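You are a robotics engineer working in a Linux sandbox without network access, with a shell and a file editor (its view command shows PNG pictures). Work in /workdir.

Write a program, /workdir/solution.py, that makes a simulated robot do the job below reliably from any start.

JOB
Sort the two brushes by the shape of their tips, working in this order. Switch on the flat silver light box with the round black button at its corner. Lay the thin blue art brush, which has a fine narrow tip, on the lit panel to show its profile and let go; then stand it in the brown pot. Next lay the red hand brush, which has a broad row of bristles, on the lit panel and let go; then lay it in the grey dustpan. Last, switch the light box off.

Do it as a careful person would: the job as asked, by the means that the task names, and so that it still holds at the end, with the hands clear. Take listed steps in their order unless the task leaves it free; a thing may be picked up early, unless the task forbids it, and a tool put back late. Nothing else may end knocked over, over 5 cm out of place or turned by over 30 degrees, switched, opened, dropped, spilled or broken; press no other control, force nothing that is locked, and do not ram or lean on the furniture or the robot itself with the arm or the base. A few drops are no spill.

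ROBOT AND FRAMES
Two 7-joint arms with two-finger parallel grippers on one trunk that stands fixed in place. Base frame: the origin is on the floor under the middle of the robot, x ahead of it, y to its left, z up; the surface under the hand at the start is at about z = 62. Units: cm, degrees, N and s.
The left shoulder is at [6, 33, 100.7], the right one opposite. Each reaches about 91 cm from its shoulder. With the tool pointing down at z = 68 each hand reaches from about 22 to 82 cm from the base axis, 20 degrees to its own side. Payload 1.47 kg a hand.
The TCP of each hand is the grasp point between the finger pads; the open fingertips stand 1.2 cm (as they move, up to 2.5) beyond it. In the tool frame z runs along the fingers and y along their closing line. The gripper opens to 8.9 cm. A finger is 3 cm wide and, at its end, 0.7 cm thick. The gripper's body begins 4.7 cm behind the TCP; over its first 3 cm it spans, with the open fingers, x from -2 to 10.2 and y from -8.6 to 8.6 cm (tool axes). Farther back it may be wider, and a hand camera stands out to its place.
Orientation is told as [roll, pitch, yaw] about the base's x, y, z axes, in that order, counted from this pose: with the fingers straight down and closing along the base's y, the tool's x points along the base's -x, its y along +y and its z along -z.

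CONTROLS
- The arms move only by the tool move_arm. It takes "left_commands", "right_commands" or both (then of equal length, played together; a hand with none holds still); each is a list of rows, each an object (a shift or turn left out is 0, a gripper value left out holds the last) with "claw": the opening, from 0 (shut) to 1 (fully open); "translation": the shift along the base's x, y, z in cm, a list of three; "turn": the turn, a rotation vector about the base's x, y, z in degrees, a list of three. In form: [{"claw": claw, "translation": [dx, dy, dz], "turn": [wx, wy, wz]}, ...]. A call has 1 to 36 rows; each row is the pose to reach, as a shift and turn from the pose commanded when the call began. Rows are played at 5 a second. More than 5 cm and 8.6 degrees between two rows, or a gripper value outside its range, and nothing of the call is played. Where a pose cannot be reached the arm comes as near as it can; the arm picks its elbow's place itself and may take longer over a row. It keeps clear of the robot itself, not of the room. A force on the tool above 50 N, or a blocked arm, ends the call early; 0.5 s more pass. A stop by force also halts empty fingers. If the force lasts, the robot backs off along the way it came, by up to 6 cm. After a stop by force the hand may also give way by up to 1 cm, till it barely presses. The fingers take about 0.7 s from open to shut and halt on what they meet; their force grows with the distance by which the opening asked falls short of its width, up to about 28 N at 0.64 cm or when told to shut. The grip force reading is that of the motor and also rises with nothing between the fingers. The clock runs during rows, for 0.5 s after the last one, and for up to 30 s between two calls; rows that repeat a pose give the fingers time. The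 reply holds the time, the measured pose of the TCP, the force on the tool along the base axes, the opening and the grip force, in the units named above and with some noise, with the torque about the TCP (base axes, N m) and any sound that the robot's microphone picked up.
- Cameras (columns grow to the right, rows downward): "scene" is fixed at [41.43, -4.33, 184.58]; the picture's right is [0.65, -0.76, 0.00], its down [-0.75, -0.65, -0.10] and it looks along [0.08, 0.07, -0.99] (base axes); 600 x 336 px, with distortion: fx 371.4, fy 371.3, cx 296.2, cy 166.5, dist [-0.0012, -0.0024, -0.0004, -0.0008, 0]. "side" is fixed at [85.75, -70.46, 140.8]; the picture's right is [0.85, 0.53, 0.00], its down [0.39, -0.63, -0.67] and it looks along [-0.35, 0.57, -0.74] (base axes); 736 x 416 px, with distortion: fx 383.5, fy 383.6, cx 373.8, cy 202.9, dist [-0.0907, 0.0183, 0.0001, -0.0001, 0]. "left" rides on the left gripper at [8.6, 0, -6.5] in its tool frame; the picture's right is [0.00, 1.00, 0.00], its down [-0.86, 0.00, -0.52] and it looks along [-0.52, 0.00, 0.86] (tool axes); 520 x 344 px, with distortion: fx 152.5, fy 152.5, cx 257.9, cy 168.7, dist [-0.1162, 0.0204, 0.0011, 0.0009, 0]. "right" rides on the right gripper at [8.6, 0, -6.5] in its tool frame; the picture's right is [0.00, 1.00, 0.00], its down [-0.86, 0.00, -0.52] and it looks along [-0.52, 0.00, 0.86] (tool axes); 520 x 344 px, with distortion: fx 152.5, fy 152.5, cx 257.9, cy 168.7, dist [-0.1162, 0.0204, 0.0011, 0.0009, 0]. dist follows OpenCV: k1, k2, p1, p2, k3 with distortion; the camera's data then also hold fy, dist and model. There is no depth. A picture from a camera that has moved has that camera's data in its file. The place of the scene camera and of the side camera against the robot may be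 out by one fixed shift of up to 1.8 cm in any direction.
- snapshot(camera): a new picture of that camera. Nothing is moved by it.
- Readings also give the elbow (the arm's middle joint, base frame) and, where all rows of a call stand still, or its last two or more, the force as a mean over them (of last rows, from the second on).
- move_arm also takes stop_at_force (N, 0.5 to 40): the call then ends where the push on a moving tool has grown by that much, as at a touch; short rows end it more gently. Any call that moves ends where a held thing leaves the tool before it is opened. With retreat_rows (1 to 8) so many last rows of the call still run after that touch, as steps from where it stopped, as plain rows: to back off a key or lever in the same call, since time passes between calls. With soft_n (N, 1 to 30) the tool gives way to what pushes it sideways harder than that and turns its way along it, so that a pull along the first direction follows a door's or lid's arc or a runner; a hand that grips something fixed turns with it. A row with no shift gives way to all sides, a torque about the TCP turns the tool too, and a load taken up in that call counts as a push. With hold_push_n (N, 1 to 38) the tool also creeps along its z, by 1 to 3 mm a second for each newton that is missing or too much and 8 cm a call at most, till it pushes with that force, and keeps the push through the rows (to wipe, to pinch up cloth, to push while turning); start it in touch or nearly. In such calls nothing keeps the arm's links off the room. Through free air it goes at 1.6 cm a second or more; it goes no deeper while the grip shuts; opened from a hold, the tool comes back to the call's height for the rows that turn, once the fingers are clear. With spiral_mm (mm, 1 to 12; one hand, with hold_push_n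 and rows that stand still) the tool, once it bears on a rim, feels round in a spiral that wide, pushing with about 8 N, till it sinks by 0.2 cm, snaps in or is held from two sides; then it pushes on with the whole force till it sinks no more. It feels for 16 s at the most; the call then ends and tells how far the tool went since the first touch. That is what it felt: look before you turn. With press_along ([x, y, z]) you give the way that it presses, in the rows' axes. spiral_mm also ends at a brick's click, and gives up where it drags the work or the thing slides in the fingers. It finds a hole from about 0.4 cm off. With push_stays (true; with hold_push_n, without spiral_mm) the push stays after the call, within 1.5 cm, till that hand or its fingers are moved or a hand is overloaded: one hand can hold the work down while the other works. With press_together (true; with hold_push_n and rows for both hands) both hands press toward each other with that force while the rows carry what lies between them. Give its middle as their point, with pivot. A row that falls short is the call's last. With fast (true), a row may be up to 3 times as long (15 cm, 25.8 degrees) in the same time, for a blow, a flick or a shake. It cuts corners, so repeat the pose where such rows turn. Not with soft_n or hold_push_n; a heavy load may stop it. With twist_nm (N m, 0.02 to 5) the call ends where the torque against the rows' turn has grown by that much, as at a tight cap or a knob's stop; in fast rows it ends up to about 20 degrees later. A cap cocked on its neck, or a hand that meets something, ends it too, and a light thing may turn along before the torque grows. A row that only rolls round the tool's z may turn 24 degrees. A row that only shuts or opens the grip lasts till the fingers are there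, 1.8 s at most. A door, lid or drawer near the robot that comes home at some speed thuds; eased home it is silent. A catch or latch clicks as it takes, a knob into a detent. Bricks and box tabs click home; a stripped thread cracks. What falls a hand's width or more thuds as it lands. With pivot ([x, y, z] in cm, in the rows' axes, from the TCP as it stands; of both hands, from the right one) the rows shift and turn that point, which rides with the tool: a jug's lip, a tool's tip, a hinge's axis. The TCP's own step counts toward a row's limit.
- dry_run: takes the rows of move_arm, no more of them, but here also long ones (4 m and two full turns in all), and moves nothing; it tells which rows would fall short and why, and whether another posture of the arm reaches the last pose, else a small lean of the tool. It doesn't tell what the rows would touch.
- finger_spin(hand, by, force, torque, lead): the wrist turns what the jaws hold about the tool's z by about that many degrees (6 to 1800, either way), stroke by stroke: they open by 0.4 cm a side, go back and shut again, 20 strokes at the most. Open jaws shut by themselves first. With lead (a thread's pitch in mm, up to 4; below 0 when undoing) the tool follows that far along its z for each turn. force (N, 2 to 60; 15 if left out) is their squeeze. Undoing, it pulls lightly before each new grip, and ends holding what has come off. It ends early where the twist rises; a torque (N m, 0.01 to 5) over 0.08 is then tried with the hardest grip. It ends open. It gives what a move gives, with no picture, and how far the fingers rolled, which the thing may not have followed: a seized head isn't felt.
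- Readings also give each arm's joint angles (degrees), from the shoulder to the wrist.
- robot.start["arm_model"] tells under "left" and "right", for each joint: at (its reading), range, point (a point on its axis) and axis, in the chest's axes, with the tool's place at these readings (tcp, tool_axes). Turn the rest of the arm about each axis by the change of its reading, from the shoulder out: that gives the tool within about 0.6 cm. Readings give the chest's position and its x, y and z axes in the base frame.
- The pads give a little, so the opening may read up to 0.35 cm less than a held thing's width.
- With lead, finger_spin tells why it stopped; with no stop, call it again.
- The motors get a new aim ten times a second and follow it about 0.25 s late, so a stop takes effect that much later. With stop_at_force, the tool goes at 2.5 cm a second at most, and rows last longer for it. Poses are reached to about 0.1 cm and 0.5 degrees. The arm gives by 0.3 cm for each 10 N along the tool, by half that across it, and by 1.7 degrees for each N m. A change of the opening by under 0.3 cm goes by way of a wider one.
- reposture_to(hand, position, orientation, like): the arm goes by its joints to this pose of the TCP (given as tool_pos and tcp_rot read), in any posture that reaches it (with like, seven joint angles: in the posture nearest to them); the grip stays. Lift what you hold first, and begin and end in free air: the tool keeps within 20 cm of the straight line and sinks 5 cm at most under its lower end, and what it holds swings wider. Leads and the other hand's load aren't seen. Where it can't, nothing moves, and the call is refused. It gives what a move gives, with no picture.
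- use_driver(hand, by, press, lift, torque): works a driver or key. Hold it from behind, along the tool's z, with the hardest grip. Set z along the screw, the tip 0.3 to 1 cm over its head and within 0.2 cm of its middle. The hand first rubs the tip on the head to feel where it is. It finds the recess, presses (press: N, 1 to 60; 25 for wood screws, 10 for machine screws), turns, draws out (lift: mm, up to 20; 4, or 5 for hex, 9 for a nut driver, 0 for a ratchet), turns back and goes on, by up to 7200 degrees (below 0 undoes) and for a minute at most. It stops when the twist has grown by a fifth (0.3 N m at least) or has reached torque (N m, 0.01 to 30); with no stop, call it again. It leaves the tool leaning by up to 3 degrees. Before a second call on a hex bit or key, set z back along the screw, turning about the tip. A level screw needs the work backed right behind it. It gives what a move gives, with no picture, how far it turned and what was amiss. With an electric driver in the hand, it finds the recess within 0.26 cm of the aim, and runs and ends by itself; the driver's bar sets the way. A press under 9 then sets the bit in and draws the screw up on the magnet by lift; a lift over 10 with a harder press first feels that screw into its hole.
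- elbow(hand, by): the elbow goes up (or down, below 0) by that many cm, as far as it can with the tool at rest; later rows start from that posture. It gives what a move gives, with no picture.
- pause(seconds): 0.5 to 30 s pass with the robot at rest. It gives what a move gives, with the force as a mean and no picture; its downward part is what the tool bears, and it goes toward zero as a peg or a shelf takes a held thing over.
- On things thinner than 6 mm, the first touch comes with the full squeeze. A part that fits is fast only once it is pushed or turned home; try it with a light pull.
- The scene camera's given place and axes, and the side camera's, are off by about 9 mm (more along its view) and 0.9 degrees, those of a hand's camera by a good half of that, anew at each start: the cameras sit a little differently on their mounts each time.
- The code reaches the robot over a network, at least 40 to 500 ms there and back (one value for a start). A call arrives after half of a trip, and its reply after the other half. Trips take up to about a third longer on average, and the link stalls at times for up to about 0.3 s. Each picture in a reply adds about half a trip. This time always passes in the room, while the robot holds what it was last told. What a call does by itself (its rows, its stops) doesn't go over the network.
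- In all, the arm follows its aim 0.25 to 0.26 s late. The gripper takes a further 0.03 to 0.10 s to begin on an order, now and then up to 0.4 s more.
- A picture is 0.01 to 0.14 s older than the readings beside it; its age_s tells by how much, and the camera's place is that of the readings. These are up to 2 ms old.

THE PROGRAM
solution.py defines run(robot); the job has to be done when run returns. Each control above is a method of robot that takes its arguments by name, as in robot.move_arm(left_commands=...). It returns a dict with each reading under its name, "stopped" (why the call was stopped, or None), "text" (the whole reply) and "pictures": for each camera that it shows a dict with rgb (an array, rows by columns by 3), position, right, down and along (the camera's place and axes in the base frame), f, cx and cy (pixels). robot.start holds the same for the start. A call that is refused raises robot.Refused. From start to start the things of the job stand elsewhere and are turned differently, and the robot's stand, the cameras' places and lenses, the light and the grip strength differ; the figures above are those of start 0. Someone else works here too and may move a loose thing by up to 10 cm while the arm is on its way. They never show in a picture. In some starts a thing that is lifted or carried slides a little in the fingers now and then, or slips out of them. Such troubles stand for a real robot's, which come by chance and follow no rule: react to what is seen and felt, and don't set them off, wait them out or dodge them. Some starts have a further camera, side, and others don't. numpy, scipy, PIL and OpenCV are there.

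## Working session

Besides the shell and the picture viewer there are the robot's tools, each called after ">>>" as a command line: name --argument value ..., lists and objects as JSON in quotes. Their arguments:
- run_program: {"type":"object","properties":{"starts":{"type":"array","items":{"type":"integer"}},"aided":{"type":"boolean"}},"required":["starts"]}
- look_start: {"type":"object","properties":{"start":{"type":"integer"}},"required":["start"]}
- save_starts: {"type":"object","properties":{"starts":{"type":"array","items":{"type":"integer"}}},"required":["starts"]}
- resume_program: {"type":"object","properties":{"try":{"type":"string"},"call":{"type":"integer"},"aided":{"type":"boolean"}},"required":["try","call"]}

Start 0 reads:
time_s: 0.0
left_tool_pos: [49.88, 19.07, 97.55]
left_tcp_rot: [0.0, 0.0, 0.0]
left_ft_force: [-0.8, -0.1, -0.9]
left_torque: [0.02, -0.02, -0.02]
left_width: 8.87
left_grip_force: 0.0
left_joint angles: [106.1, -19.8, -80.9, 117.0, -21.2, 67.7, -145.8]
left_elbow: [13.37, 40.31, 128.24]
right_tool_pos: [36.4, -14.45, 91.74]
right_tcp_rot: [0.0, 0.0, 0.0]
right_ft_force: [0.1, 0.3, -0.6]
right_torque: [-0.01, -0.01, -0.03]
right_width: 8.91
right_grip_force: 0.1
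right_joint angles: [54.8, -20.0, -22.5, 144.1, -9.2, 54.9, -141.1]
right_elbow: [4.32, -38.44, 129.71]
chest position: [0.0, -0.01, 100.72]
chest axes: [[1.0, -0.0002, 0.0], [0.0002, 1.0, 0.0], [0.0, 0.0, 1.0]]
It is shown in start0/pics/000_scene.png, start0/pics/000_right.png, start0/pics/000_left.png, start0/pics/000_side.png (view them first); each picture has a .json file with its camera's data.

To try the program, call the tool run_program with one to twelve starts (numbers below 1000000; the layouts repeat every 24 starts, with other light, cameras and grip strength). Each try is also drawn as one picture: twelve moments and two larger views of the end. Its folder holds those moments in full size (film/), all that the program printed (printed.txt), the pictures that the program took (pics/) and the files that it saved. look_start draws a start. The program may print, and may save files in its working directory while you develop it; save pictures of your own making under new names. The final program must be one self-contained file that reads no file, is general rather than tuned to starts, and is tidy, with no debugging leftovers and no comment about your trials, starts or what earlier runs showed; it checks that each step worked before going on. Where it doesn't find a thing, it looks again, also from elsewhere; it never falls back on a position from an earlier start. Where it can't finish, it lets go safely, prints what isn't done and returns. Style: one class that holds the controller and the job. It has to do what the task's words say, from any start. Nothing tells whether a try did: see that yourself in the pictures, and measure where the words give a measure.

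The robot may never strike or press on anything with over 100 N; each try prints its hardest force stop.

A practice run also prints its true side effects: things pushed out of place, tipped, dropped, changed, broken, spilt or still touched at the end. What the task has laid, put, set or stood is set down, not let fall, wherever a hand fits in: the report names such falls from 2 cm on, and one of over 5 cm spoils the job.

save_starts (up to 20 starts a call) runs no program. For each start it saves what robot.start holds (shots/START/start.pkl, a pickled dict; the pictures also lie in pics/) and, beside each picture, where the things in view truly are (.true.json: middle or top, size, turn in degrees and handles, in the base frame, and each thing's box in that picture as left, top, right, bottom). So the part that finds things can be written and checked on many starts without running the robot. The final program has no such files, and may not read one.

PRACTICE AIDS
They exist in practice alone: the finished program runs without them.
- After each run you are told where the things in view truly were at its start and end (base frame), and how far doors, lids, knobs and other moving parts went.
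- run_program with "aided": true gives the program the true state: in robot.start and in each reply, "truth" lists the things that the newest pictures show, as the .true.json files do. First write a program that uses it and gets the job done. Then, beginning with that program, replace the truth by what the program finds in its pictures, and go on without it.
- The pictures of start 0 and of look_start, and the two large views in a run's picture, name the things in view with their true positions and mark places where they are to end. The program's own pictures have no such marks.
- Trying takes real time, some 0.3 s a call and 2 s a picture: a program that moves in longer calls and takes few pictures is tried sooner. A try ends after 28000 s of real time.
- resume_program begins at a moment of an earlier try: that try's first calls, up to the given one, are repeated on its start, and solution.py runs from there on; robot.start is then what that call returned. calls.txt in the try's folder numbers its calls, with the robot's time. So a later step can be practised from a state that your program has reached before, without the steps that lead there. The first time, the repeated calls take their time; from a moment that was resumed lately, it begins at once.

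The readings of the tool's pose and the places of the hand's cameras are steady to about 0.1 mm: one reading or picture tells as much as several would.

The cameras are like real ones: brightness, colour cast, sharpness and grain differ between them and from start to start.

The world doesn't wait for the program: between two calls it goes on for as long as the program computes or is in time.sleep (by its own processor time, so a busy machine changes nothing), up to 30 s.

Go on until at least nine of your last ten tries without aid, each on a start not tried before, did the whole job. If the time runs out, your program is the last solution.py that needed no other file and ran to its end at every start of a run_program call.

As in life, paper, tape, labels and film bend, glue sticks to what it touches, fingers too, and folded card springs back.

```bash
cd /workdir && ls -laR . | head -50 && cat start0/pics/*.json && nproc && free -g && python3 -c "import cv2, scipy, numpy; print(cv2.__version__, scipy.__version__, numpy.__version__)"; pip list 2>/dev/null | head -80
```

```text
.:
total 16
drwxr-xr-x  4 agent agent 4096 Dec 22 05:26 .
drwxr-xr-x 22 root  root  4096 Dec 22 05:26 ..
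drwxr-xr-x  2 agent agent 4096 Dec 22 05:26 pics
drwxr-xr-x  3 agent agent 4096 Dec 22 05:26 start0

./pics:
total 8
drwxr-xr-x 2 agent agent 4096 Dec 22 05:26 .
drwxr-xr-x 4 agent agent 4096 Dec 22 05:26 ..

./start0:
total 12
drwxr-xr-x 3 agent agent 4096 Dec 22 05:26 .
drwxr-xr-x 4 agent agent 4096 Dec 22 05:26 ..
drwxr-xr-x 2 agent agent 4096 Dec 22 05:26 pics

./start0/pics:
total 1124
drwxr-xr-x 2 agent agent   4096 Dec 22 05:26 .
drwxr-xr-x 3 agent agent   4096 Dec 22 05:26 ..
-rw-r--r-- 1 agent agent    271 Jan  1  1970 000_left.json
-rw-r--r-- 1 agent agent 219272 Jan  1  1970 000_left.png
-rw-r--r-- 1 agent agent    268 Jan  1  1970 000_right.json
-rw-r--r-- 1 agent agent 230334 Jan  1  1970 000_right.png
-rw-r--r-- 1 agent agent    277 Jan  1  1970 000_scene.json
-rw-r--r-- 1 agent agent 271457 Jan  1  1970 000_scene.png
-rw-r--r-- 1 agent agent    273 Jan  1  1970 000_side.json
-rw-r--r-- 1 agent agent 396060 Jan  1  1970 000_side.png
{"position": [41.29, 19.1, 103.94], "right": [0.0012, 1.0, 0.0001], "down": [0.8558, -0.0011, 0.5174], "along": [0.5174, -0.0005, -0.8558], "f": 152.5, "cx": 257.9, "cy": 168.7, "fy": 152.5, "dist": [-0.1162, 0.0204, 0.0011, 0.0009, 0], "model": "radial", "age_s": 0.034}{"position": [27.86, -14.41, 98.23], "right": [0.001, 1.0, -0.0], "down": [0.8559, -0.001, 0.5172], "along": [0.5172, -0.0005, -0.8559], "f": 152.5, "cx": 257.9, "cy": 168.7, "fy": 152.5, "dist": [-0.1162, 0.0204, 0.0011, 0.0009, 0], "model": "radial", "age_s": 0.042}{"position": [41.43, -4.33, 184.58], "right": [0.6516, -0.7585, 0.0], "down": [-0.7545, -0.6481, -0.1036], "along": [0.0786, 0.0675, -0.9946], "f": 371.4, "cx": 296.2, "cy": 166.5, "fy": 371.3, "dist": [-0.0012, -0.0024, -0.0004, -0.0008, 0], "model": "radial", "age_s": 0.085}{"position": [85.75, -70.46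, 140.8], "right": [0.851, 0.5252, 0.0], "down": [0.3884, -0.6293, -0.6731], "along": [-0.3535, 0.5728, -0.7395], "f": 383.5, "cx": 373.8, "cy": 202.9, "fy": 383.6, "dist": [-0.0907, 0.0183, 0.0001, -0.0001, 0], "model": "radial", "age_s": 0.105}2
               total        used        free      shared  buff/cache   available
Mem:               3           0           3           0           0           3
Swap:              0           0           0
4.12.0 1.16.1 2.3.5
```

View /workdir/start0/pics/000_scene.png

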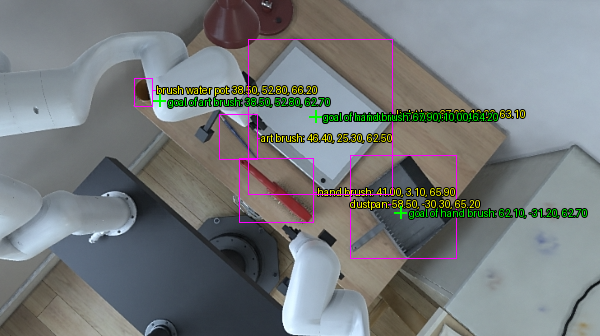

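View /workdir/start0/pics/000_side.png

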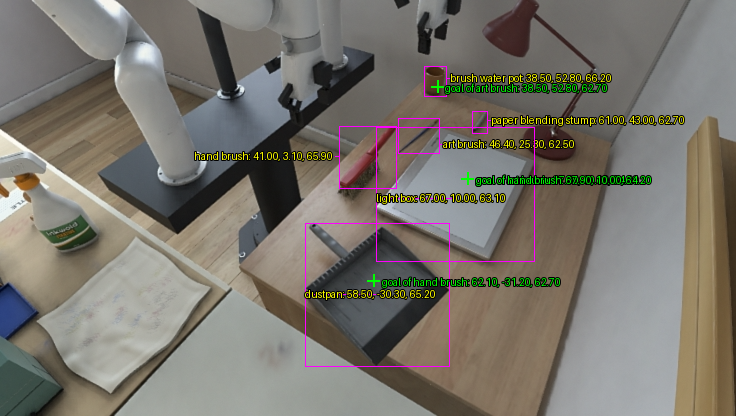

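View /workdir/start0/pics/000_left.png

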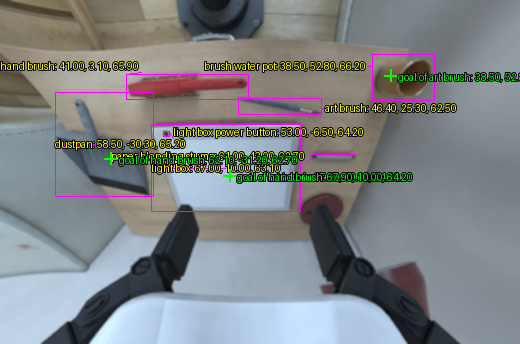

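View /workdir/start0/pics/000_right.png

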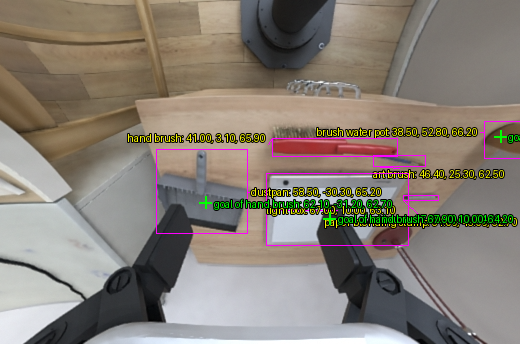

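>>> save_starts --starts '[0,1,2,3,4,5,6,7,8,9,10,11]'

```text
shots/0: start.pkl, pics/000_scene.true.json, pics/000_right.true.json, pics/000_left.true.json, pics/000_side.true.json
shots/1: start.pkl, pics/000_scene.true.json, pics/000_right.true.json, pics/000_left.true.json, pics/000_side.true.json
shots/2: start.pkl, pics/000_scene.true.json, pics/000_right.true.json, pics/000_left.true.json, pics/000_side.true.json
shots/3: start.pkl, pics/000_scene.true.json, pics/000_right.true.json, pics/000_left.true.json, pics/000_side.true.json
shots/4: start.pkl, pics/000_scene.true.json, pics/000_right.true.json, pics/000_left.true.json, pics/000_side.true.json
shots/5: start.pkl, pics/000_scene.true.json, pics/000_right.true.json, pics/000_left.true.json, pics/000_side.true.json
shots/6: start.pkl, pics/000_scene.true.json, pics/000_right.true.json, pics/000_left.true.json, pics/000_side.true.json
shots/7: start.pkl, pics/000_scene.true.json, pics/000_right.true.json, pics/000_left.true.json, pics/000_side.true.json
shots/8: start.pkl, pics/000_scene.true.json, pics/000_right.true.json, pics/000_left.true.json, pics/000_side.true.json
shots/9: start.pkl, pics/000_scene.true.json, pics/000_right.true.json, pics/000_left.true.json, pics/000_side.true.json
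shots/10: start.pkl, pics/000_scene.true.json, pics/000_right.true.json, pics/000_left.true.json, pics/000_side.true.json
shots/11: start.pkl, pics/000_scene.true.json, pics/000_right.true.json, pics/000_left.true.json, pics/000_side.true.json
```

>>> save_starts --starts '[12,13,14,15,16,17,18,19,20,21,22,23]'

```text
shots/12: start.pkl, pics/000_scene.true.json, pics/000_right.true.json, pics/000_left.true.json, pics/000_side.true.json
shots/13: start.pkl, pics/000_scene.true.json, pics/000_right.true.json, pics/000_left.true.json, pics/000_side.true.json
shots/14: start.pkl, pics/000_scene.true.json, pics/000_right.true.json, pics/000_left.true.json, pics/000_side.true.json
shots/15: start.pkl, pics/000_scene.true.json, pics/000_right.true.json, pics/000_left.true.json, pics/000_side.true.json
shots/16: start.pkl, pics/000_scene.true.json, pics/000_right.true.json, pics/000_left.true.json, pics/000_side.true.json
shots/17: start.pkl, pics/000_scene.true.json, pics/000_right.true.json, pics/000_left.true.json, pics/000_side.true.json
shots/18: start.pkl, pics/000_scene.true.json, pics/000_right.true.json, pics/000_left.true.json, pics/000_side.true.json
shots/19: start.pkl, pics/000_scene.true.json, pics/000_right.true.json, pics/000_left.true.json, pics/000_side.true.json
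shots/20: start.pkl, pics/000_scene.true.json, pics/000_right.true.json, pics/000_left.true.json, pics/000_side.true.json
shots/21: start.pkl, pics/000_scene.true.json, pics/000_right.true.json, pics/000_left.true.json, pics/000_side.true.json
shots/22: start.pkl, pics/000_scene.true.json, pics/000_right.true.json, pics/000_left.true.json, pics/000_side.true.json
shots/23: start.pkl, pics/000_scene.true.json, pics/000_right.true.json, pics/000_left.true.json, pics/000_side.true.json
```

```bash
cd /workdir && cat > tab.py <<'E'
import json,glob,pickle,sys,os
for s in sorted(int(d) for d in os.listdir('shots')):
    st=pickle.load(open(f'shots/{s}/start.pkl','rb'))
    T={}
    for f in glob.glob(f'shots/{s}/pics/*.true.json'):
        for t in json.load(open(f))['things']: T[t['name']]=t
    print('==',s,list(st['pictures']),st['left_tool_pos'],st['right_tool_pos'],st['left_tcp_rot'],st['right_tcp_rot'],st['chest position'],st['arm_model']['left']['point'][0])
    for n in sorted(T):
        t=T[n]
        print('   ',n,t.get('centre',t.get('top')),t.get('size'),t.get('yaw'),t.get('tilt'),t.get('foot_top_z'),t.get('handles'))
E
python3 tab.py
```

```text
== 0 ['scene', 'right', 'left', 'side'] [49.88, 19.07, 97.55] [36.4, -14.45, 91.74] [0.0, 0.0, 0.0] [0.0, 0.0, 0.0] [0.0, -0.01, 100.72] [6.0, 33.0, 0.0]
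    art brush [46.4, 25.3, 62.5] [22.5, 0.9, 1.0] 81.0 0 [62.0, 63.0] None
    brush water pot [38.5, 52.8, 66.2] [7.6, 7.4, 8.5] -123.0 0 [62.0, 70.5] None
    dustpan [58.5, -30.3, 65.2] [34.3, 24.5, 6.4] -13.0 0 [62.0, 68.4] [[46.9, -27.6, 66.9]]
    hand brush [41.0, 3.1, 65.9] [28.4, 3.6, 7.8] -90.0 0 [62.0, 69.8] [[41.0, 11.5, 68.3]]
    light box [67.0, 10.0, 63.1] [42.0, 32.0, 2.2] -90.0 0 [62.0, 64.2] None
    light box power button [53.0, -6.5, 64.2] None None None None [[53.0, -6.5, 64.4]]
    light box top [67.9, 10.0, 64.2] [37.0, 25.2] -90.0 None None None
    paper blending stump [61.0, 43.0, 62.7] [14.5, 1.4, 1.4] -90.0 0 [62.0, 63.4] None
== 1 ['scene', 'right', 'left', 'side'] [46.67, 25.94, 95.53] [44.93, -11.12, 101.98] [0.0, 0.0, 0.0] [0.0, 0.0, 0.0] [0.01, -0.01, 100.69] [6.0, 33.0, 0.0]
    art brush [37.9, 30.8, 62.5] [22.5, 0.9, 1.0] 91.0 0 [62.0, 63.0] None
    brush water pot [52.1, 48.0, 66.2] [7.6, 7.4, 8.5] -77.0 0 [62.0, 70.5] None
    dustpan [66.6, -28.0, 65.2] [34.3, 24.5, 6.4] 11.0 0 [62.0, 68.4] [[55.0, -30.2, 66.9]]
    hand brush [46.0, 3.1, 65.9] [28.4, 3.6, 7.8] -90.0 0 [62.0, 69.8] [[46.0, 11.5, 68.3]]
    light box [72.0, 10.0, 63.1] [42.0, 32.0, 2.2] -90.0 0 [62.0, 64.2] None
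    light box power button [58.0, -6.5, 64.2] None None None None [[58.0, -6.5, 64.4]]
    light box top [72.9, 10.0, 64.2] [37.0, 25.2] -90.0 None None None
    paper blending stump [66.0, 43.0, 62.7] [14.5, 1.4, 1.4] -90.0 0 [62.0, 63.4] None
== 2 ['scene', 'right', 'left', 'side'] [55.96, 21.12, 94.31] [56.96, -32.75, 96.71] [0.0, 0.0, 0.0] [0.0, 0.0, 0.0] [-0.01, -0.0, 100.69] [6.0, 33.0, 0.0]
    art brush [51.3, 19.8, 62.5] [22.5, 0.9, 1.0] 71.0 0 [62.0, 63.0] None
    brush water pot [57.9, 43.4, 66.2] [7.6, 7.4, 8.5] 119.0 0 [62.0, 70.5] None
    desk lamp [85.5, 30.0, 84.8] [17.0, 37.4, 45.6] -65.0 0 [62.0, 107.6] None
    dustpan [60.9, -41.8, 65.2] [34.3, 24.5, 6.4] -7.0 0 [62.0, 68.4] [[49.1, -40.4, 66.9]]
    hand brush [51.0, -6.9, 65.9] [28.4, 3.6, 7.8] -90.0 0 [62.0, 69.8] [[51.0, 1.6, 68.3]]
    light box [77.0, 0.0, 63.1] [42.0, 32.0, 2.2] -90.0 0 [62.0, 64.2] None
    light box power button [63.0, -16.5, 64.2] None None None None [[63.0, -16.5, 64.4]]
    light box top [77.9, 0.0, 64.2] [37.0, 25.2] -90.0 None None None
    paper blending stump [71.0, 33.0, 62.7] [14.5, 1.4, 1.4] -90.0 0 [62.0, 63.4] None
== 3 ['scene', 'right', 'left', 'side'] [41.06, 21.38, 102.61] [44.33, -13.35, 100.58] [0.0, 0.0, 0.0] [0.0, 0.0, 0.0] [-0.01, 0.0, 100.68] [6.0, 33.0, 0.0]
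    art brush [40.5, 13.6, 62.5] [22.5, 0.9, 1.0] -95.0 0 [62.0, 63.0] None
    brush water pot [53.4, 47.0, 66.2] [7.6, 7.4, 8.5] 163.0 0 [62.0, 70.5] None
    dustpan [62.4, -27.8, 65.2] [34.3, 24.5, 6.4] 0.0 0 [62.0, 68.4] [[50.6, -27.9, 66.9]]
    hand brush [46.0, 3.1, 65.9] [28.4, 3.6, 7.8] -90.0 0 [62.0, 69.8] [[46.0, 11.6, 68.3]]
    light box power button [58.0, -6.5, 64.2] None None None None [[58.0, -6.5, 64.4]]
    light box top [72.9, 10.0, 64.2] [37.0, 25.2] -90.0 None None None
== 4 ['scene', 'right', 'left', 'side'] [46.09, 18.25, 98.22] [55.27, -21.95, 99.41] [0.0, 0.0, 0.0] [0.0, 0.0, 0.0] [-0.0, -0.01, 100.7] [6.0, 33.0, 0.0]
    art brush [47.8, 23.1, 62.5] [22.5, 0.9, 1.0] -43.0 0 [62.0, 63.0] None
    brush water pot [53.7, 37.9, 66.2] [7.6, 7.4, 8.5] -107.0 0 [62.0, 70.5] None
    dustpan [57.0, -34.6, 65.2] [34.3, 24.5, 6.4] 16.0 0 [62.0, 68.4] [[45.6, -37.9, 66.9]]
    hand brush [51.0, -1.9, 65.9] [28.4, 3.6, 7.8] -90.0 0 [62.0, 69.8] [[51.0, 6.5, 68.3]]
    light box top [77.9, 5.0, 64.2] [37.0, 25.2] -90.0 None None None
== 5 ['scene', 'right', 'left', 'side'] [48.82, 14.58, 96.21] [58.97, -28.43, 98.74] [0.0, 0.0, 0.0] [0.0, 0.0, 0.0] [0.0, 0.01, 100.7] [6.0, 33.0, 0.0]
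    art brush [39.4, 19.4, 62.5] [22.5, 0.9, 1.0] -84.0 0 [62.0, 63.0] None
    brush water pot [42.5, 41.5, 66.2] [7.6, 7.4, 8.5] -96.0 0 [62.0, 70.5] None
    dustpan [76.8, -31.7, 65.2] [34.3, 24.5, 6.4] 174.0 0 [62.0, 68.4] [[88.6, -32.9, 66.9]]
    hand brush [45.9, -12.1, 65.9] [28.4, 3.6, 7.8] 112.0 0 [62.0, 69.8] [[49.1, -20.0, 68.3]]
    light box [72.0, 10.0, 63.1] [42.0, 32.0, 2.2] -90.0 0 [62.0, 64.2] None
    light box power button [58.0, -6.5, 64.2] None None None None [[58.0, -6.5, 64.4]]
    light box top [72.9, 10.0, 64.2] [37.0, 25.2] -90.0 None None None
== 6 ['scene', 'right', 'left', 'side'] [43.36, 16.21, 101.06] [53.2, -21.68, 93.59] [0.0, 0.0, 0.0] [0.0, 0.0, 0.0] [-0.01, 0.01, 100.7] [6.0, 33.0, 0.0]
    art brush [50.8, 26.9, 62.5] [22.5, 0.9, 1.0] -1.0 0 [62.0, 63.0] None
    brush water pot [56.5, 40.5, 66.2] [7.6, 7.4, 8.5] -5.0 0 [62.0, 70.5] None
    dustpan [60.6, -40.3, 65.2] [34.3, 24.5, 6.4] 12.0 0 [62.0, 68.4] [[49.0, -42.8, 66.9]]
    hand brush [54.3, 4.4, 65.9] [28.4, 3.6, 7.8] -99.0 0 [62.0, 69.8] [[55.6, 12.8, 68.3]]
    light box [77.0, 0.0, 63.1] [42.0, 32.0, 2.2] -90.0 0 [62.0, 64.2] None
    light box power button [63.0, -16.5, 64.2] None None None None [[63.0, -16.5, 64.4]]
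    light box top [77.9, 0.0, 64.2] [37.0, 25.2] -90.0 None None None
== 7 ['scene', 'right', 'left', 'side'] [42.21, 19.03, 102.6] [41.73, -19.98, 101.54] [0.0, 0.0, 0.0] [0.0, 0.0, 0.0] [-0.01, -0.01, 100.7] [6.0, 33.0, 0.0]
    art brush [44.1, 23.6, 62.5] [22.5, 0.9, 1.0] 47.0 0 [62.0, 63.0] None
    brush water pot [41.9, 38.5, 66.2] [7.6, 7.4, 8.5] -84.0 0 [62.0, 70.5] None
    dustpan [73.1, -35.6, 65.2] [34.3, 24.5, 6.4] -2.0 0 [62.0, 68.4] [[61.3, -35.3, 66.9]]
    hand brush [46.0, -1.9, 65.9] [28.4, 3.6, 7.8] -90.0 0 [62.0, 69.8] [[46.0, 6.5, 68.3]]
    light box power button [58.0, -11.5, 64.2] None None None None [[58.0, -11.5, 64.4]]
    light box top [72.9, 5.0, 64.2] [37.0, 25.2] -90.0 None None None
== 8 ['scene', 'right', 'left', 'side'] [42.45, 18.46, 100.79] [50.84, -19.98, 99.2] [0.0, 0.0, 0.0] [0.0, 0.0, -0.1] [0.0, 0.02, 100.7] [6.0, 33.0, 0.0]
    art brush [48.5, 20.3, 62.5] [22.5, 0.9, 1.0] -52.0 0 [62.0, 63.0] None
    brush water pot [59.4, 37.4, 66.2] [7.6, 7.4, 8.5] -174.0 0 [62.0, 70.5] None
    dustpan [71.5, -26.9, 65.2] [34.3, 24.5, 6.4] -174.0 0 [62.0, 68.4] [[83.3, -25.8, 66.9]]
    hand brush [48.1, -6.8, 65.9] [28.4, 3.6, 7.8] -92.0 0 [62.0, 69.8] [[48.4, 1.6, 68.3]]
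    light box top [77.9, 10.0, 64.2] [37.0, 25.2] -90.0 None None None
== 9 ['scene', 'right', 'left', 'side'] [60.86, 25.88, 91.64] [52.58, -25.24, 100.19] [0.0, 0.0, 0.0] [0.0, -0.1, -0.1] [0.02, 0.02, 100.7] [6.0, 33.0, 0.0]
    art brush [37.5, 4.2, 62.5] [22.5, 0.9, 1.0] 90.0 0 [62.0, 63.0] None
    brush water pot [50.9, 49.8, 66.2] [7.6, 7.4, 8.5] 131.0 0 [62.0, 70.5] None
    desk lamp [80.5, 40.0, 84.8] [17.0, 37.4, 45.6] -65.0 0 [62.0, 107.6] None
    dustpan [81.6, -30.4, 65.2] [34.3, 24.5, 6.4] 162.0 0 [62.0, 68.4] [[92.9, -34.1, 66.9]]
    hand brush [46.0, 3.1, 65.9] [28.4, 3.6, 7.8] -90.0 0 [62.0, 69.8] [[46.0, 11.5, 68.3]]
    light box [72.0, 10.0, 63.1] [42.0, 32.0, 2.2] -90.0 0 [62.0, 64.2] None
    light box power button [58.0, -6.5, 64.2] None None None None [[58.0, -6.5, 64.4]]
    light box top [72.9, 10.0, 64.2] [37.0, 25.2] -90.0 None None None
    paper blending stump [66.0, 43.0, 62.7] [14.5, 1.4, 1.4] -90.0 0 [62.0, 63.4] None
    top plan chest drawer [65.5, 7.0, 53.2] None None None None [[33.6, 7.0, 54.5]]
== 10 ['scene', 'right', 'left', 'side'] [44.89, 28.88, 98.75] [36.11, -15.14, 92.39] [0.0, 0.0, 0.0] [0.0, 0.0, 0.0] [-0.02, 0.01, 100.69] [6.0, 33.0, 0.0]
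    art brush [40.6, 29.9, 62.5] [22.5, 0.9, 1.0] -87.0 0 [62.0, 63.0] None
    brush water pot [41.9, 52.7, 66.2] [7.6, 7.4, 8.5] 157.0 0 [62.0, 70.5] None
    dustpan [64.2, -27.0, 65.2] [34.3, 24.5, 6.4] 0.0 0 [62.0, 68.4] [[52.3, -27.0, 66.9]]
    hand brush [46.0, 3.1, 65.9] [28.4, 3.6, 7.8] -90.0 0 [62.0, 69.8] [[46.0, 11.6, 68.3]]
    light box top [72.9, 10.0, 64.2] [37.0, 25.2] -90.0 None None None
    paper blending stump [66.0, 43.0, 62.7] [14.5, 1.4, 1.4] -90.0 0 [62.0, 63.4] None
== 11 ['scene', 'right', 'left', 'side'] [46.06, 24.92, 101.3] [49.78, -22.91, 99.66] [0.0, 0.0, 0.0] [0.0, 0.0, 0.0] [-0.01, 0.0, 100.69] [6.0, 33.0, 0.0]
    art brush [51.7, 15.5, 62.5] [22.5, 0.9, 1.0] 87.0 0 [62.0, 63.0] None
    brush water pot [41.4, 53.3, 66.2] [7.6, 7.4, 8.5] -18.0 0 [62.0, 70.5] None
    dustpan [61.6, -30.8, 65.2] [34.3, 24.5, 6.4] -3.0 0 [62.0, 68.4] [[49.8, -30.1, 66.9]]
    hand brush [46.0, 3.1, 65.9] [28.4, 3.6, 7.8] -90.0 0 [62.0, 69.8] [[46.0, 11.5, 68.3]]
    light box power button [58.0, -6.5, 64.2] None None None None [[58.0, -6.5, 64.4]]
    light box top [72.9, 10.0, 64.2] [37.0, 25.2] -90.0 None None None
== 12 ['scene', 'right', 'left', 'side'] [44.82, 11.55, 98.6] [32.61, -21.7, 95.21] [0.0, 0.0, 0.0] [0.0, 0.0, 0.0] [0.01, 0.0, 100.71] [6.0, 33.0, 0.0]
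    art brush [41.5, 6.3, 62.5] [22.5, 0.9, 1.0] -93.0 0 [62.0, 63.0] None
    brush water pot [48.2, 19.1, 66.2] [7.6, 7.4, 8.5] 80.0 0 [62.0, 70.5] None
    dustpan [67.2, -40.9, 65.2] [34.3, 24.5, 6.4] 0.0 0 [62.0, 68.4] [[55.3, -40.9, 66.9]]
    hand brush [46.0, -6.9, 65.9] [28.4, 3.6, 7.8] -90.0 0 [62.0, 69.8] [[46.0, 1.5, 68.3]]
    light box power button [58.0, -16.5, 64.2] None None None None [[58.0, -16.5, 64.4]]
    light box top [72.9, 0.0, 64.2] [37.0, 25.2] -90.0 None None None
== 13 ['scene', 'right', 'left', 'side'] [47.49, 24.43, 94.23] [35.79, -15.9, 95.92] [0.0, 0.0, 0.0] [0.0, 0.0, 0.0] [0.01, -0.01, 100.71] [6.0, 33.0, 0.0]
    art brush [34.3, 25.5, 62.5] [22.5, 0.9, 1.0] -89.0 0 [62.0, 63.0] None
    brush water pot [47.0, 44.7, 66.2] [7.6, 7.4, 8.5] 112.0 0 [62.0, 70.5] None
    desk lamp [75.5, 35.0, 84.8] [17.0, 37.4, 45.6] -65.0 0 [62.0, 107.6] None
    dustpan [53.7, -31.9, 65.2] [34.3, 24.5, 6.4] 4.0 0 [62.0, 68.4] [[41.9, -32.6, 66.9]]
    hand brush [45.5, -0.1, 65.9] [28.4, 3.6, 7.8] -81.0 0 [62.0, 69.8] [[44.1, 8.3, 68.3]]
    light box [67.0, 5.0, 63.1] [42.0, 32.0, 2.2] -90.0 0 [62.0, 64.2] None
    light box power button [53.0, -11.5, 64.2] None None None None [[53.0, -11.5, 64.4]]
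    light box top [67.9, 5.0, 64.2] [37.0, 25.2] -90.0 None None None
    paper blending stump [61.0, 38.0, 62.7] [14.5, 1.4, 1.4] -90.0 0 [62.0, 63.4] None
== 14 ['scene', 'right', 'left', 'side'] [49.95, 11.27, 94.21] [52.71, -25.48, 94.41] [0.0, 0.0, 0.0] [0.0, -0.1, -0.1] [-0.0, 0.02, 100.68] [6.0, 33.0, 0.0]
    art brush [37.8, 21.8, 62.5] [22.5, 0.9, 1.0] -135.0 0 [62.0, 63.0] None
    brush water pot [42.2, 38.3, 66.2] [7.6, 7.4, 8.5] -36.0 0 [62.0, 70.5] None
    desk lamp [75.5, 30.0, 84.8] [17.0, 37.4, 45.6] -65.0 0 [62.0, 107.6] None
    dustpan [65.1, -37.2, 65.2] [34.3, 24.5, 6.4] -6.0 0 [62.0, 68.4] [[53.4, -35.8, 66.9]]
    hand brush [36.2, -18.7, 65.9] [28.4, 3.6, 7.8] 80.0 0 [62.0, 69.8] [[34.7, -27.0, 68.3]]
    light box [67.0, 0.0, 63.1] [42.0, 32.0, 2.2] -90.0 0 [62.0, 64.2] None
    light box power button [53.0, -16.5, 64.2] None None None None [[53.0, -16.5, 64.4]]
    light box top [67.9, 0.0, 64.2] [37.0, 25.2] -90.0 None None None
    paper blending stump [61.0, 33.0, 62.7] [14.5, 1.4, 1.4] -90.0 0 [62.0, 63.4] None
    top plan chest drawer [60.5, -3.0, 53.2] None None None None [[28.6, -3.0, 54.5]]
== 15 ['scene', 'right', 'left', 'side'] [45.46, -8.6, 100.48] [6.84, -73.05, 102.61] [0.0, 0.0, 0.0] [0.0, 0.0, 0.0] [-0.0, -0.01, 100.7] [6.0, 33.0, 0.0]
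    art brush [37.8, -15.8, 62.5] [22.5, 0.9, 1.0] -129.0 0 [62.0, 63.0] None
    brush water pot [69.9, -6.9, 66.2] [7.6, 7.4, 8.5] 50.0 0 [62.0, 70.5] None
    cotton rag [-23.3, -77.7, 80.3] None None None None None
    dustpan [33.4, -80.6, 65.2] [34.3, 24.5, 6.4] -50.0 0 [62.0, 68.4] [[25.8, -71.6, 66.9]]
    hand brush [31.2, -33.9, 65.9] [28.4, 3.6, 7.8] -135.0 0 [62.0, 69.8] [[37.2, -27.9, 68.3]]
    light box power button [32.9, -49.1, 64.2] None None None None [[32.9, -49.1, 64.4]]
    light box top [55.1, -48.0, 64.2] [37.0, 25.2] -135.0 None None None
== 16 ['scene', 'right', 'left', 'side'] [50.23, 20.17, 92.44] [53.8, -27.77, 97.2] [0.0, 0.0, 0.0] [0.0, -0.1, -0.1] [-0.0, 0.02, 100.71] [6.0, 33.0, 0.0]
    art brush [35.8, 24.6, 62.5] [22.5, 0.9, 1.0] -121.0 0 [62.0, 63.0] None
    brush water pot [48.4, 38.0, 66.2] [7.6, 7.4, 8.5] 19.0 0 [62.0, 70.5] None
    desk lamp [75.5, 30.0, 84.8] [17.0, 37.4, 45.6] -65.0 0 [62.0, 107.6] None
    desk lamp switch [84.0, 28.8, 64.2] None None None None [[84.0, 28.8, 64.5]]
    dustpan [59.2, -37.0, 65.2] [34.3, 24.5, 6.4] 0.0 0 [62.0, 68.4] [[47.3, -37.0, 66.9]]
    hand brush [37.7, -4.0, 65.9] [28.4, 3.6, 7.8] -99.0 0 [62.0, 69.8] [[39.0, 4.4, 68.3]]
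    light box [67.0, 0.0, 63.1] [42.0, 32.0, 2.2] -90.0 0 [62.0, 64.2] None
    light box power button [53.0, -16.5, 64.2] None None None None [[53.0, -16.5, 64.4]]
    light box top [67.9, 0.0, 64.2] [37.0, 25.2] -90.0 None None None
    paper blending stump [61.0, 33.0, 62.7] [14.5, 1.4, 1.4] -90.0 0 [62.0, 63.4] None
== 17 ['scene', 'right', 'left', 'side'] [44.8, 11.65, 99.55] [56.8, -30.47, 96.83] [0.0, 0.0, 0.0] [0.0, -0.1, -0.1] [0.0, 0.01, 100.69] [6.0, 33.0, 0.0]
    art brush [51.8, 14.1, 62.5] [22.5, 0.9, 1.0] -101.0 0 [62.0, 63.0] None
    brush water pot [45.9, 32.6, 66.2] [7.6, 7.4, 8.5] 96.0 0 [62.0, 70.5] None
    dustpan [64.2, -37.0, 65.2] [34.3, 24.5, 6.4] 0.0 0 [62.0, 68.4] [[52.3, -37.0, 66.9]]
    hand brush [41.8, -4.6, 65.9] [28.4, 3.6, 7.8] -86.0 0 [62.0, 69.8] [[41.1, 3.9, 68.3]]
    light box power button [58.0, -16.5, 64.2] None None None None [[58.0, -16.5, 64.4]]
    light box top [72.9, 0.0, 64.2] [37.0, 25.2] -90.0 None None None
== 18 ['scene', 'right', 'left', 'side'] [43.13, 16.78, 100.16] [42.28, -18.75, 101.36] [0.0, 0.0, 0.0] [0.0, 0.0, 0.0] [-0.0, 0.01, 100.71] [6.0, 33.0, 0.0]
    art brush [44.8, 5.4, 62.5] [22.5, 0.9, 1.0] 87.0 0 [62.0, 63.0] None
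    brush water pot [46.4, 39.3, 66.2] [7.6, 7.4, 8.5] 12.0 0 [62.0, 70.5] None
    dustpan [69.2, -37.0, 65.2] [34.3, 24.5, 6.4] 0.0 0 [62.0, 68.4] [[57.3, -37.0, 66.9]]
    hand brush [51.0, -6.9, 65.9] [28.4, 3.6, 7.8] -90.0 0 [62.0, 69.8] [[51.0, 1.5, 68.3]]
    light box power button [63.0, -16.5, 64.2] None None None None [[63.0, -16.5, 64.4]]
    light box top [77.9, 0.0, 64.2] [37.0, 25.2] -90.0 None None None
== 19 ['scene', 'right', 'left', 'side'] [50.17, 18.32, 91.68] [59.96, -27.81, 92.74] [0.0, 0.0, 0.0] [0.0, 0.0, 0.0] [-0.01, 0.01, 100.7] [6.0, 33.0, 0.0]
    art brush [38.4, 9.2, 62.5] [22.5, 0.9, 1.0] -85.0 0 [62.0, 63.0] None
    brush water pot [52.1, 45.0, 66.2] [7.6, 7.4, 8.5] 29.0 0 [62.0, 70.5] None
    desk lamp [80.5, 35.0, 84.8] [17.0, 37.4, 45.6] -65.0 0 [62.0, 107.6] None
    dustpan [78.8, -34.6, 65.2] [34.3, 24.5, 6.4] 166.0 0 [62.0, 68.4] [[90.3, -37.4, 66.9]]
    hand brush [46.0, -1.9, 65.9] [28.4, 3.6, 7.8] -90.0 0 [62.0, 69.8] [[46.0, 6.5, 68.3]]
    light box [72.0, 5.0, 63.1] [42.0, 32.0, 2.2] -90.0 0 [62.0, 64.2] None
    light box power button [58.0, -11.5, 64.2] None None None None [[58.0, -11.5, 64.4]]
    light box top [72.9, 5.0, 64.2] [37.0, 25.2] -90.0 None None None
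    paper blending stump [66.0, 38.0, 62.7] [14.5, 1.4, 1.4] -90.0 0 [62.0, 63.4] None
    top plan chest drawer [65.5, 2.0, 53.2] None None None None [[33.6, 2.0, 54.5]]
== 20 ['scene', 'right', 'left', 'side'] [52.04, 17.22, 97.17] [47.71, -23.96, 101.51] [0.0, -0.1, 0.0] [0.0, 0.0, 0.0] [-0.0, 0.02, 100.7] [6.0, 33.0, 0.0]
    art brush [43.0, 15.0, 62.5] [22.5, 0.9, 1.0] -90.0 0 [62.0, 63.0] None
    brush water pot [54.1, 36.9, 66.2] [7.6, 7.4, 8.5] 6.0 0 [62.0, 70.5] None
    desk lamp [80.5, 30.0, 84.8] [17.0, 37.4, 45.6] -65.0 0 [62.0, 107.6] None
    dustpan [55.1, -41.4, 65.2] [34.3, 24.5, 6.4] -8.0 0 [62.0, 68.4] [[43.3, -39.7, 66.9]]
    hand brush [49.7, -1.3, 65.9] [28.4, 3.6, 7.8] -102.0 0 [62.0, 69.8] [[51.4, 7.1, 68.3]]
    light box [72.0, 0.0, 63.1] [42.0, 32.0, 2.2] -90.0 0 [62.0, 64.2] None
    light box power button [58.0, -16.5, 64.2] None None None None [[58.0, -16.5, 64.4]]
    light box top [72.9, 0.0, 64.2] [37.0, 25.2] -90.0 None None None
    paper blending stump [66.0, 33.0, 62.7] [14.5, 1.4, 1.4] -90.0 0 [62.0, 63.4] None
== 21 ['scene', 'right', 'left', 'side'] [54.3, 23.2, 91.85] [60.82, -27.06, 94.51] [0.0, 0.0, 0.0] [0.0, 0.0, 0.0] [0.01, -0.01, 100.7] [6.0, 33.0, 0.0]
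    art brush [38.0, 20.0, 62.5] [22.5, 0.9, 1.0] -90.0 0 [62.0, 63.0] None
    brush water pot [43.1, 45.0, 66.2] [7.6, 7.4, 8.5] 151.0 0 [62.0, 70.5] None
    desk lamp [75.5, 35.0, 84.8] [17.0, 37.4, 45.6] -65.0 0 [62.0, 107.6] None
    dustpan [49.6, -37.4, 65.2] [34.3, 24.5, 6.4] 179.0 0 [62.0, 68.4] [[61.4, -37.5, 66.9]]
    hand brush [46.9, 12.7, 65.9] [28.4, 3.6, 7.8] -93.0 0 [62.0, 69.8] [[47.3, 21.1, 68.3]]
    light box [67.0, 5.0, 63.1] [42.0, 32.0, 2.2] -90.0 0 [62.0, 64.2] None
    light box power button [53.0, -11.5, 64.2] None None None None [[53.0, -11.5, 64.4]]
    light box top [67.9, 5.0, 64.2] [37.0, 25.2] -90.0 None None None
    paper blending stump [61.0, 38.0, 62.7] [14.5, 1.4, 1.4] -90.0 0 [62.0, 63.4] None
    top plan chest drawer [60.5, 2.0, 53.2] None None None None [[28.6, 2.0, 54.5]]
== 22 ['scene', 'right', 'left', 'side'] [45.34, 9.28, 97.6] [55.69, -35.67, 95.71] [0.0, 0.0, 0.0] [0.0, -0.1, -0.1] [-0.01, 0.0, 100.71] [6.0, 33.0, 0.0]
    art brush [44.6, 10.5, 62.5] [22.5, 0.9, 1.0] 84.0 0 [62.0, 63.0] None
    brush water pot [52.5, 38.0, 66.2] [7.6, 7.4, 8.5] -135.0 0 [62.0, 70.5] None
    cotton rag [43.4, -71.4, 80.3] None None None None None
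    dustpan [81.9, -33.8, 65.2] [34.3, 24.5, 6.4] -173.0 0 [62.0, 68.4] [[93.7, -32.3, 66.9]]
    hand brush [51.5, -18.8, 65.9] [28.4, 3.6, 7.8] -102.0 0 [62.0, 69.8] [[53.3, -10.5, 68.3]]
    light box power button [63.0, -11.5, 64.2] None None None None [[63.0, -11.5, 64.4]]
    light box top [77.9, 5.0, 64.2] [37.0, 25.2] -90.0 None None None
== 23 ['scene', 'right', 'left', 'side'] [40.61, 22.2, 102.58] [50.54, -15.62, 96.88] [0.0, 0.0, 0.0] [0.0, 0.0, 0.0] [0.0, -0.01, 100.68] [6.0, 33.0, 0.0]
    art brush [43.0, 25.0, 62.5] [22.5, 0.9, 1.0] -90.0 0 [62.0, 63.0] None
    brush water pot [45.9, 52.1, 66.2] [7.6, 7.4, 8.5] 82.0 0 [62.0, 70.5] None
    dustpan [63.2, -32.4, 65.2] [34.3, 24.5, 6.4] 1.0 0 [62.0, 68.4] [[51.4, -32.5, 66.9]]
    hand brush [46.0, 3.1, 65.9] [28.4, 3.6, 7.8] -90.0 0 [62.0, 69.8] [[46.0, 11.6, 68.3]]
    light box power button [58.0, -6.5, 64.2] None None None None [[58.0, -6.5, 64.4]]
    light box top [72.9, 10.0, 64.2] [37.0, 25.2] -90.0 None None None
```

```bash
cd /workdir && mkdir -p v && cat > mont.py <<'E'
import cv2,numpy as np,sys
def mont(ims,cols,labels=None):
    h=max(i.shape[0] for i in ims); w=max(i.shape[1] for i in ims)
    rows=(len(ims)+cols-1)//cols
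    M=np.zeros((rows*h,cols*w,3),np.uint8)
    for k,i in enumerate(ims):
        if i.ndim==2: i=cv2.cvtColor(i,cv2.COLOR_GRAY2BGR)
        i=i.copy()
        if labels: cv2.putText(i,str(labels[k]),(4,16),0,0.55,(0,255,255),2)
        M[k//cols*h:k//cols*h+i.shape[0],k%cols*w:k%cols*w+i.shape[1]]=i
    return M
if __name__=='__main__':
    for c in ['scene','side','left','right']:
        for b in range(2):
            ss=range(b*12,b*12+12)
            ims=[cv2.imread(f'shots/{s}/pics/000_{c}.png') for s in ss]
            cv2.imwrite(f'v/{c}{b}.jpg',mont(ims,3,list(ss)),[1,92])
E
python3 mont.py; python3 - <<'E'
import pickle
for s in range(24):
    st=pickle.load(open(f'/workdir/shots/{s}/start.pkl','rb'))
    print(s,[(c,p['rgb'].shape[:2],p['f'],p['position'].round(0).tolist()) for c,p in st['pictures'].items() if c in('scene','side')],st['pictures']['left']['f'],st['pictures']['left']['rgb'].shape)
E
```

```text
0 [('scene', (336, 600), 371.4, [41.0, -4.0, 185.0]), ('side', (416, 736), 383.5, [86.0, -70.0, 141.0])] 152.5 (344, 520, 3)
1 [('scene', (336, 600), 351.1, [64.0, -9.0, 182.0]), ('side', (416, 736), 429.2, [61.0, -74.0, 145.0])] 152.5 (344, 520, 3)
2 [('scene', (336, 600), 452.4, [98.0, -13.0, 211.0]), ('side', (416, 736), 417.9, [99.0, -51.0, 160.0])] 152.5 (344, 520, 3)
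3 [('scene', (336, 600), 452.4, [82.0, 15.0, 174.0]), ('side', (416, 736), 359.3, [69.0, -54.0, 157.0])] 152.5 (344, 520, 3)
4 [('scene', (336, 600), 305.5, [59.0, 12.0, 175.0]), ('side', (416, 736), 367.4, [91.0, -58.0, 152.0])] 152.5 (344, 520, 3)
5 [('scene', (336, 600), 452.4, [85.0, 20.0, 179.0]), ('side', (416, 736), 526.0, [62.0, -90.0, 131.0])] 152.5 (344, 520, 3)
6 [('scene', (336, 600), 428.4, [96.0, 4.0, 172.0]), ('side', (416, 736), 399.1, [76.0, -83.0, 139.0])] 152.5 (344, 520, 3)
7 [('scene', (336, 600), 383.4, [78.0, -5.0, 181.0]), ('side', (416, 736), 341.5, [82.0, -67.0, 156.0])] 152.5 (344, 520, 3)
8 [('scene', (336, 600), 452.4, [76.0, 49.0, 202.0]), ('side', (416, 736), 526.0, [95.0, -118.0, 200.0])] 152.5 (344, 520, 3)
9 [('scene', (336, 600), 310.2, [47.0, -3.0, 189.0]), ('side', (416, 736), 526.0, [79.0, -121.0, 150.0])] 152.5 (344, 520, 3)
10 [('scene', (336, 600), 373.2, [61.0, 16.0, 181.0]), ('side', (416, 736), 364.3, [92.0, -59.0, 144.0])] 152.5 (344, 520, 3)
11 [('scene', (336, 600), 452.4, [77.0, 15.0, 180.0]), ('side', (416, 736), 350.6, [77.0, -53.0, 159.0])] 152.5 (344, 520, 3)
12 [('scene', (336, 600), 440.9, [85.0, -7.0, 169.0]), ('side', (416, 736), 526.0, [43.0, -93.0, 132.0])] 152.5 (344, 520, 3)
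13 [('scene', (336, 600), 416.7, [78.0, -6.0, 173.0]), ('side', (416, 736), 433.1, [69.0, -78.0, 130.0])] 152.5 (344, 520, 3)
14 [('scene', (336, 600), 434.9, [75.0, 27.0, 176.0]), ('side', (416, 736), 392.2, [86.0, -70.0, 151.0])] 152.5 (344, 520, 3)
15 [('scene', (336, 600), 403.2, [79.0, -49.0, 181.0]), ('side', (416, 736), 350.0, [27.0, -102.0, 168.0])] 152.5 (344, 520, 3)
16 [('scene', (336, 600), 431.1, [66.0, 5.0, 178.0]), ('side', (416, 736), 442.8, [76.0, -84.0, 130.0])] 152.5 (344, 520, 3)
17 [('scene', (336, 600), 348.1, [57.0, 17.0, 175.0]), ('side', (416, 736), 386.0, [94.0, -45.0, 159.0])] 152.5 (344, 520, 3)
18 [('scene', (336, 600), 452.4, [79.0, 8.0, 177.0]), ('side', (416, 736), 350.6, [98.0, -65.0, 147.0])] 152.5 (344, 520, 3)
19 [('scene', (336, 600), 248.7, [61.0, 8.0, 188.0]), ('side', (416, 736), 526.0, [83.0, -110.0, 168.0])] 152.5 (344, 520, 3)
20 [('scene', (336, 600), 409.5, [79.0, -13.0, 174.0]), ('side', (416, 736), 526.0, [84.0, -106.0, 164.0])] 152.5 (344, 520, 3)
21 [('scene', (336, 600), 327.8, [31.0, -9.0, 176.0]), ('side', (416, 736), 430.4, [85.0, 45.0, 160.0])] 152.5 (344, 520, 3)
22 [('scene', (336, 600), 324.6, [94.0, -11.0, 179.0]), ('side', (416, 736), 441.5, [76.0, -75.0, 153.0])] 152.5 (344, 520, 3)
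23 [('scene', (336, 600), 448.5, [91.0, 13.0, 176.0]), ('side', (416, 736), 350.1, [91.0, -53.0, 155.0])] 152.5 (344, 520, 3)
```

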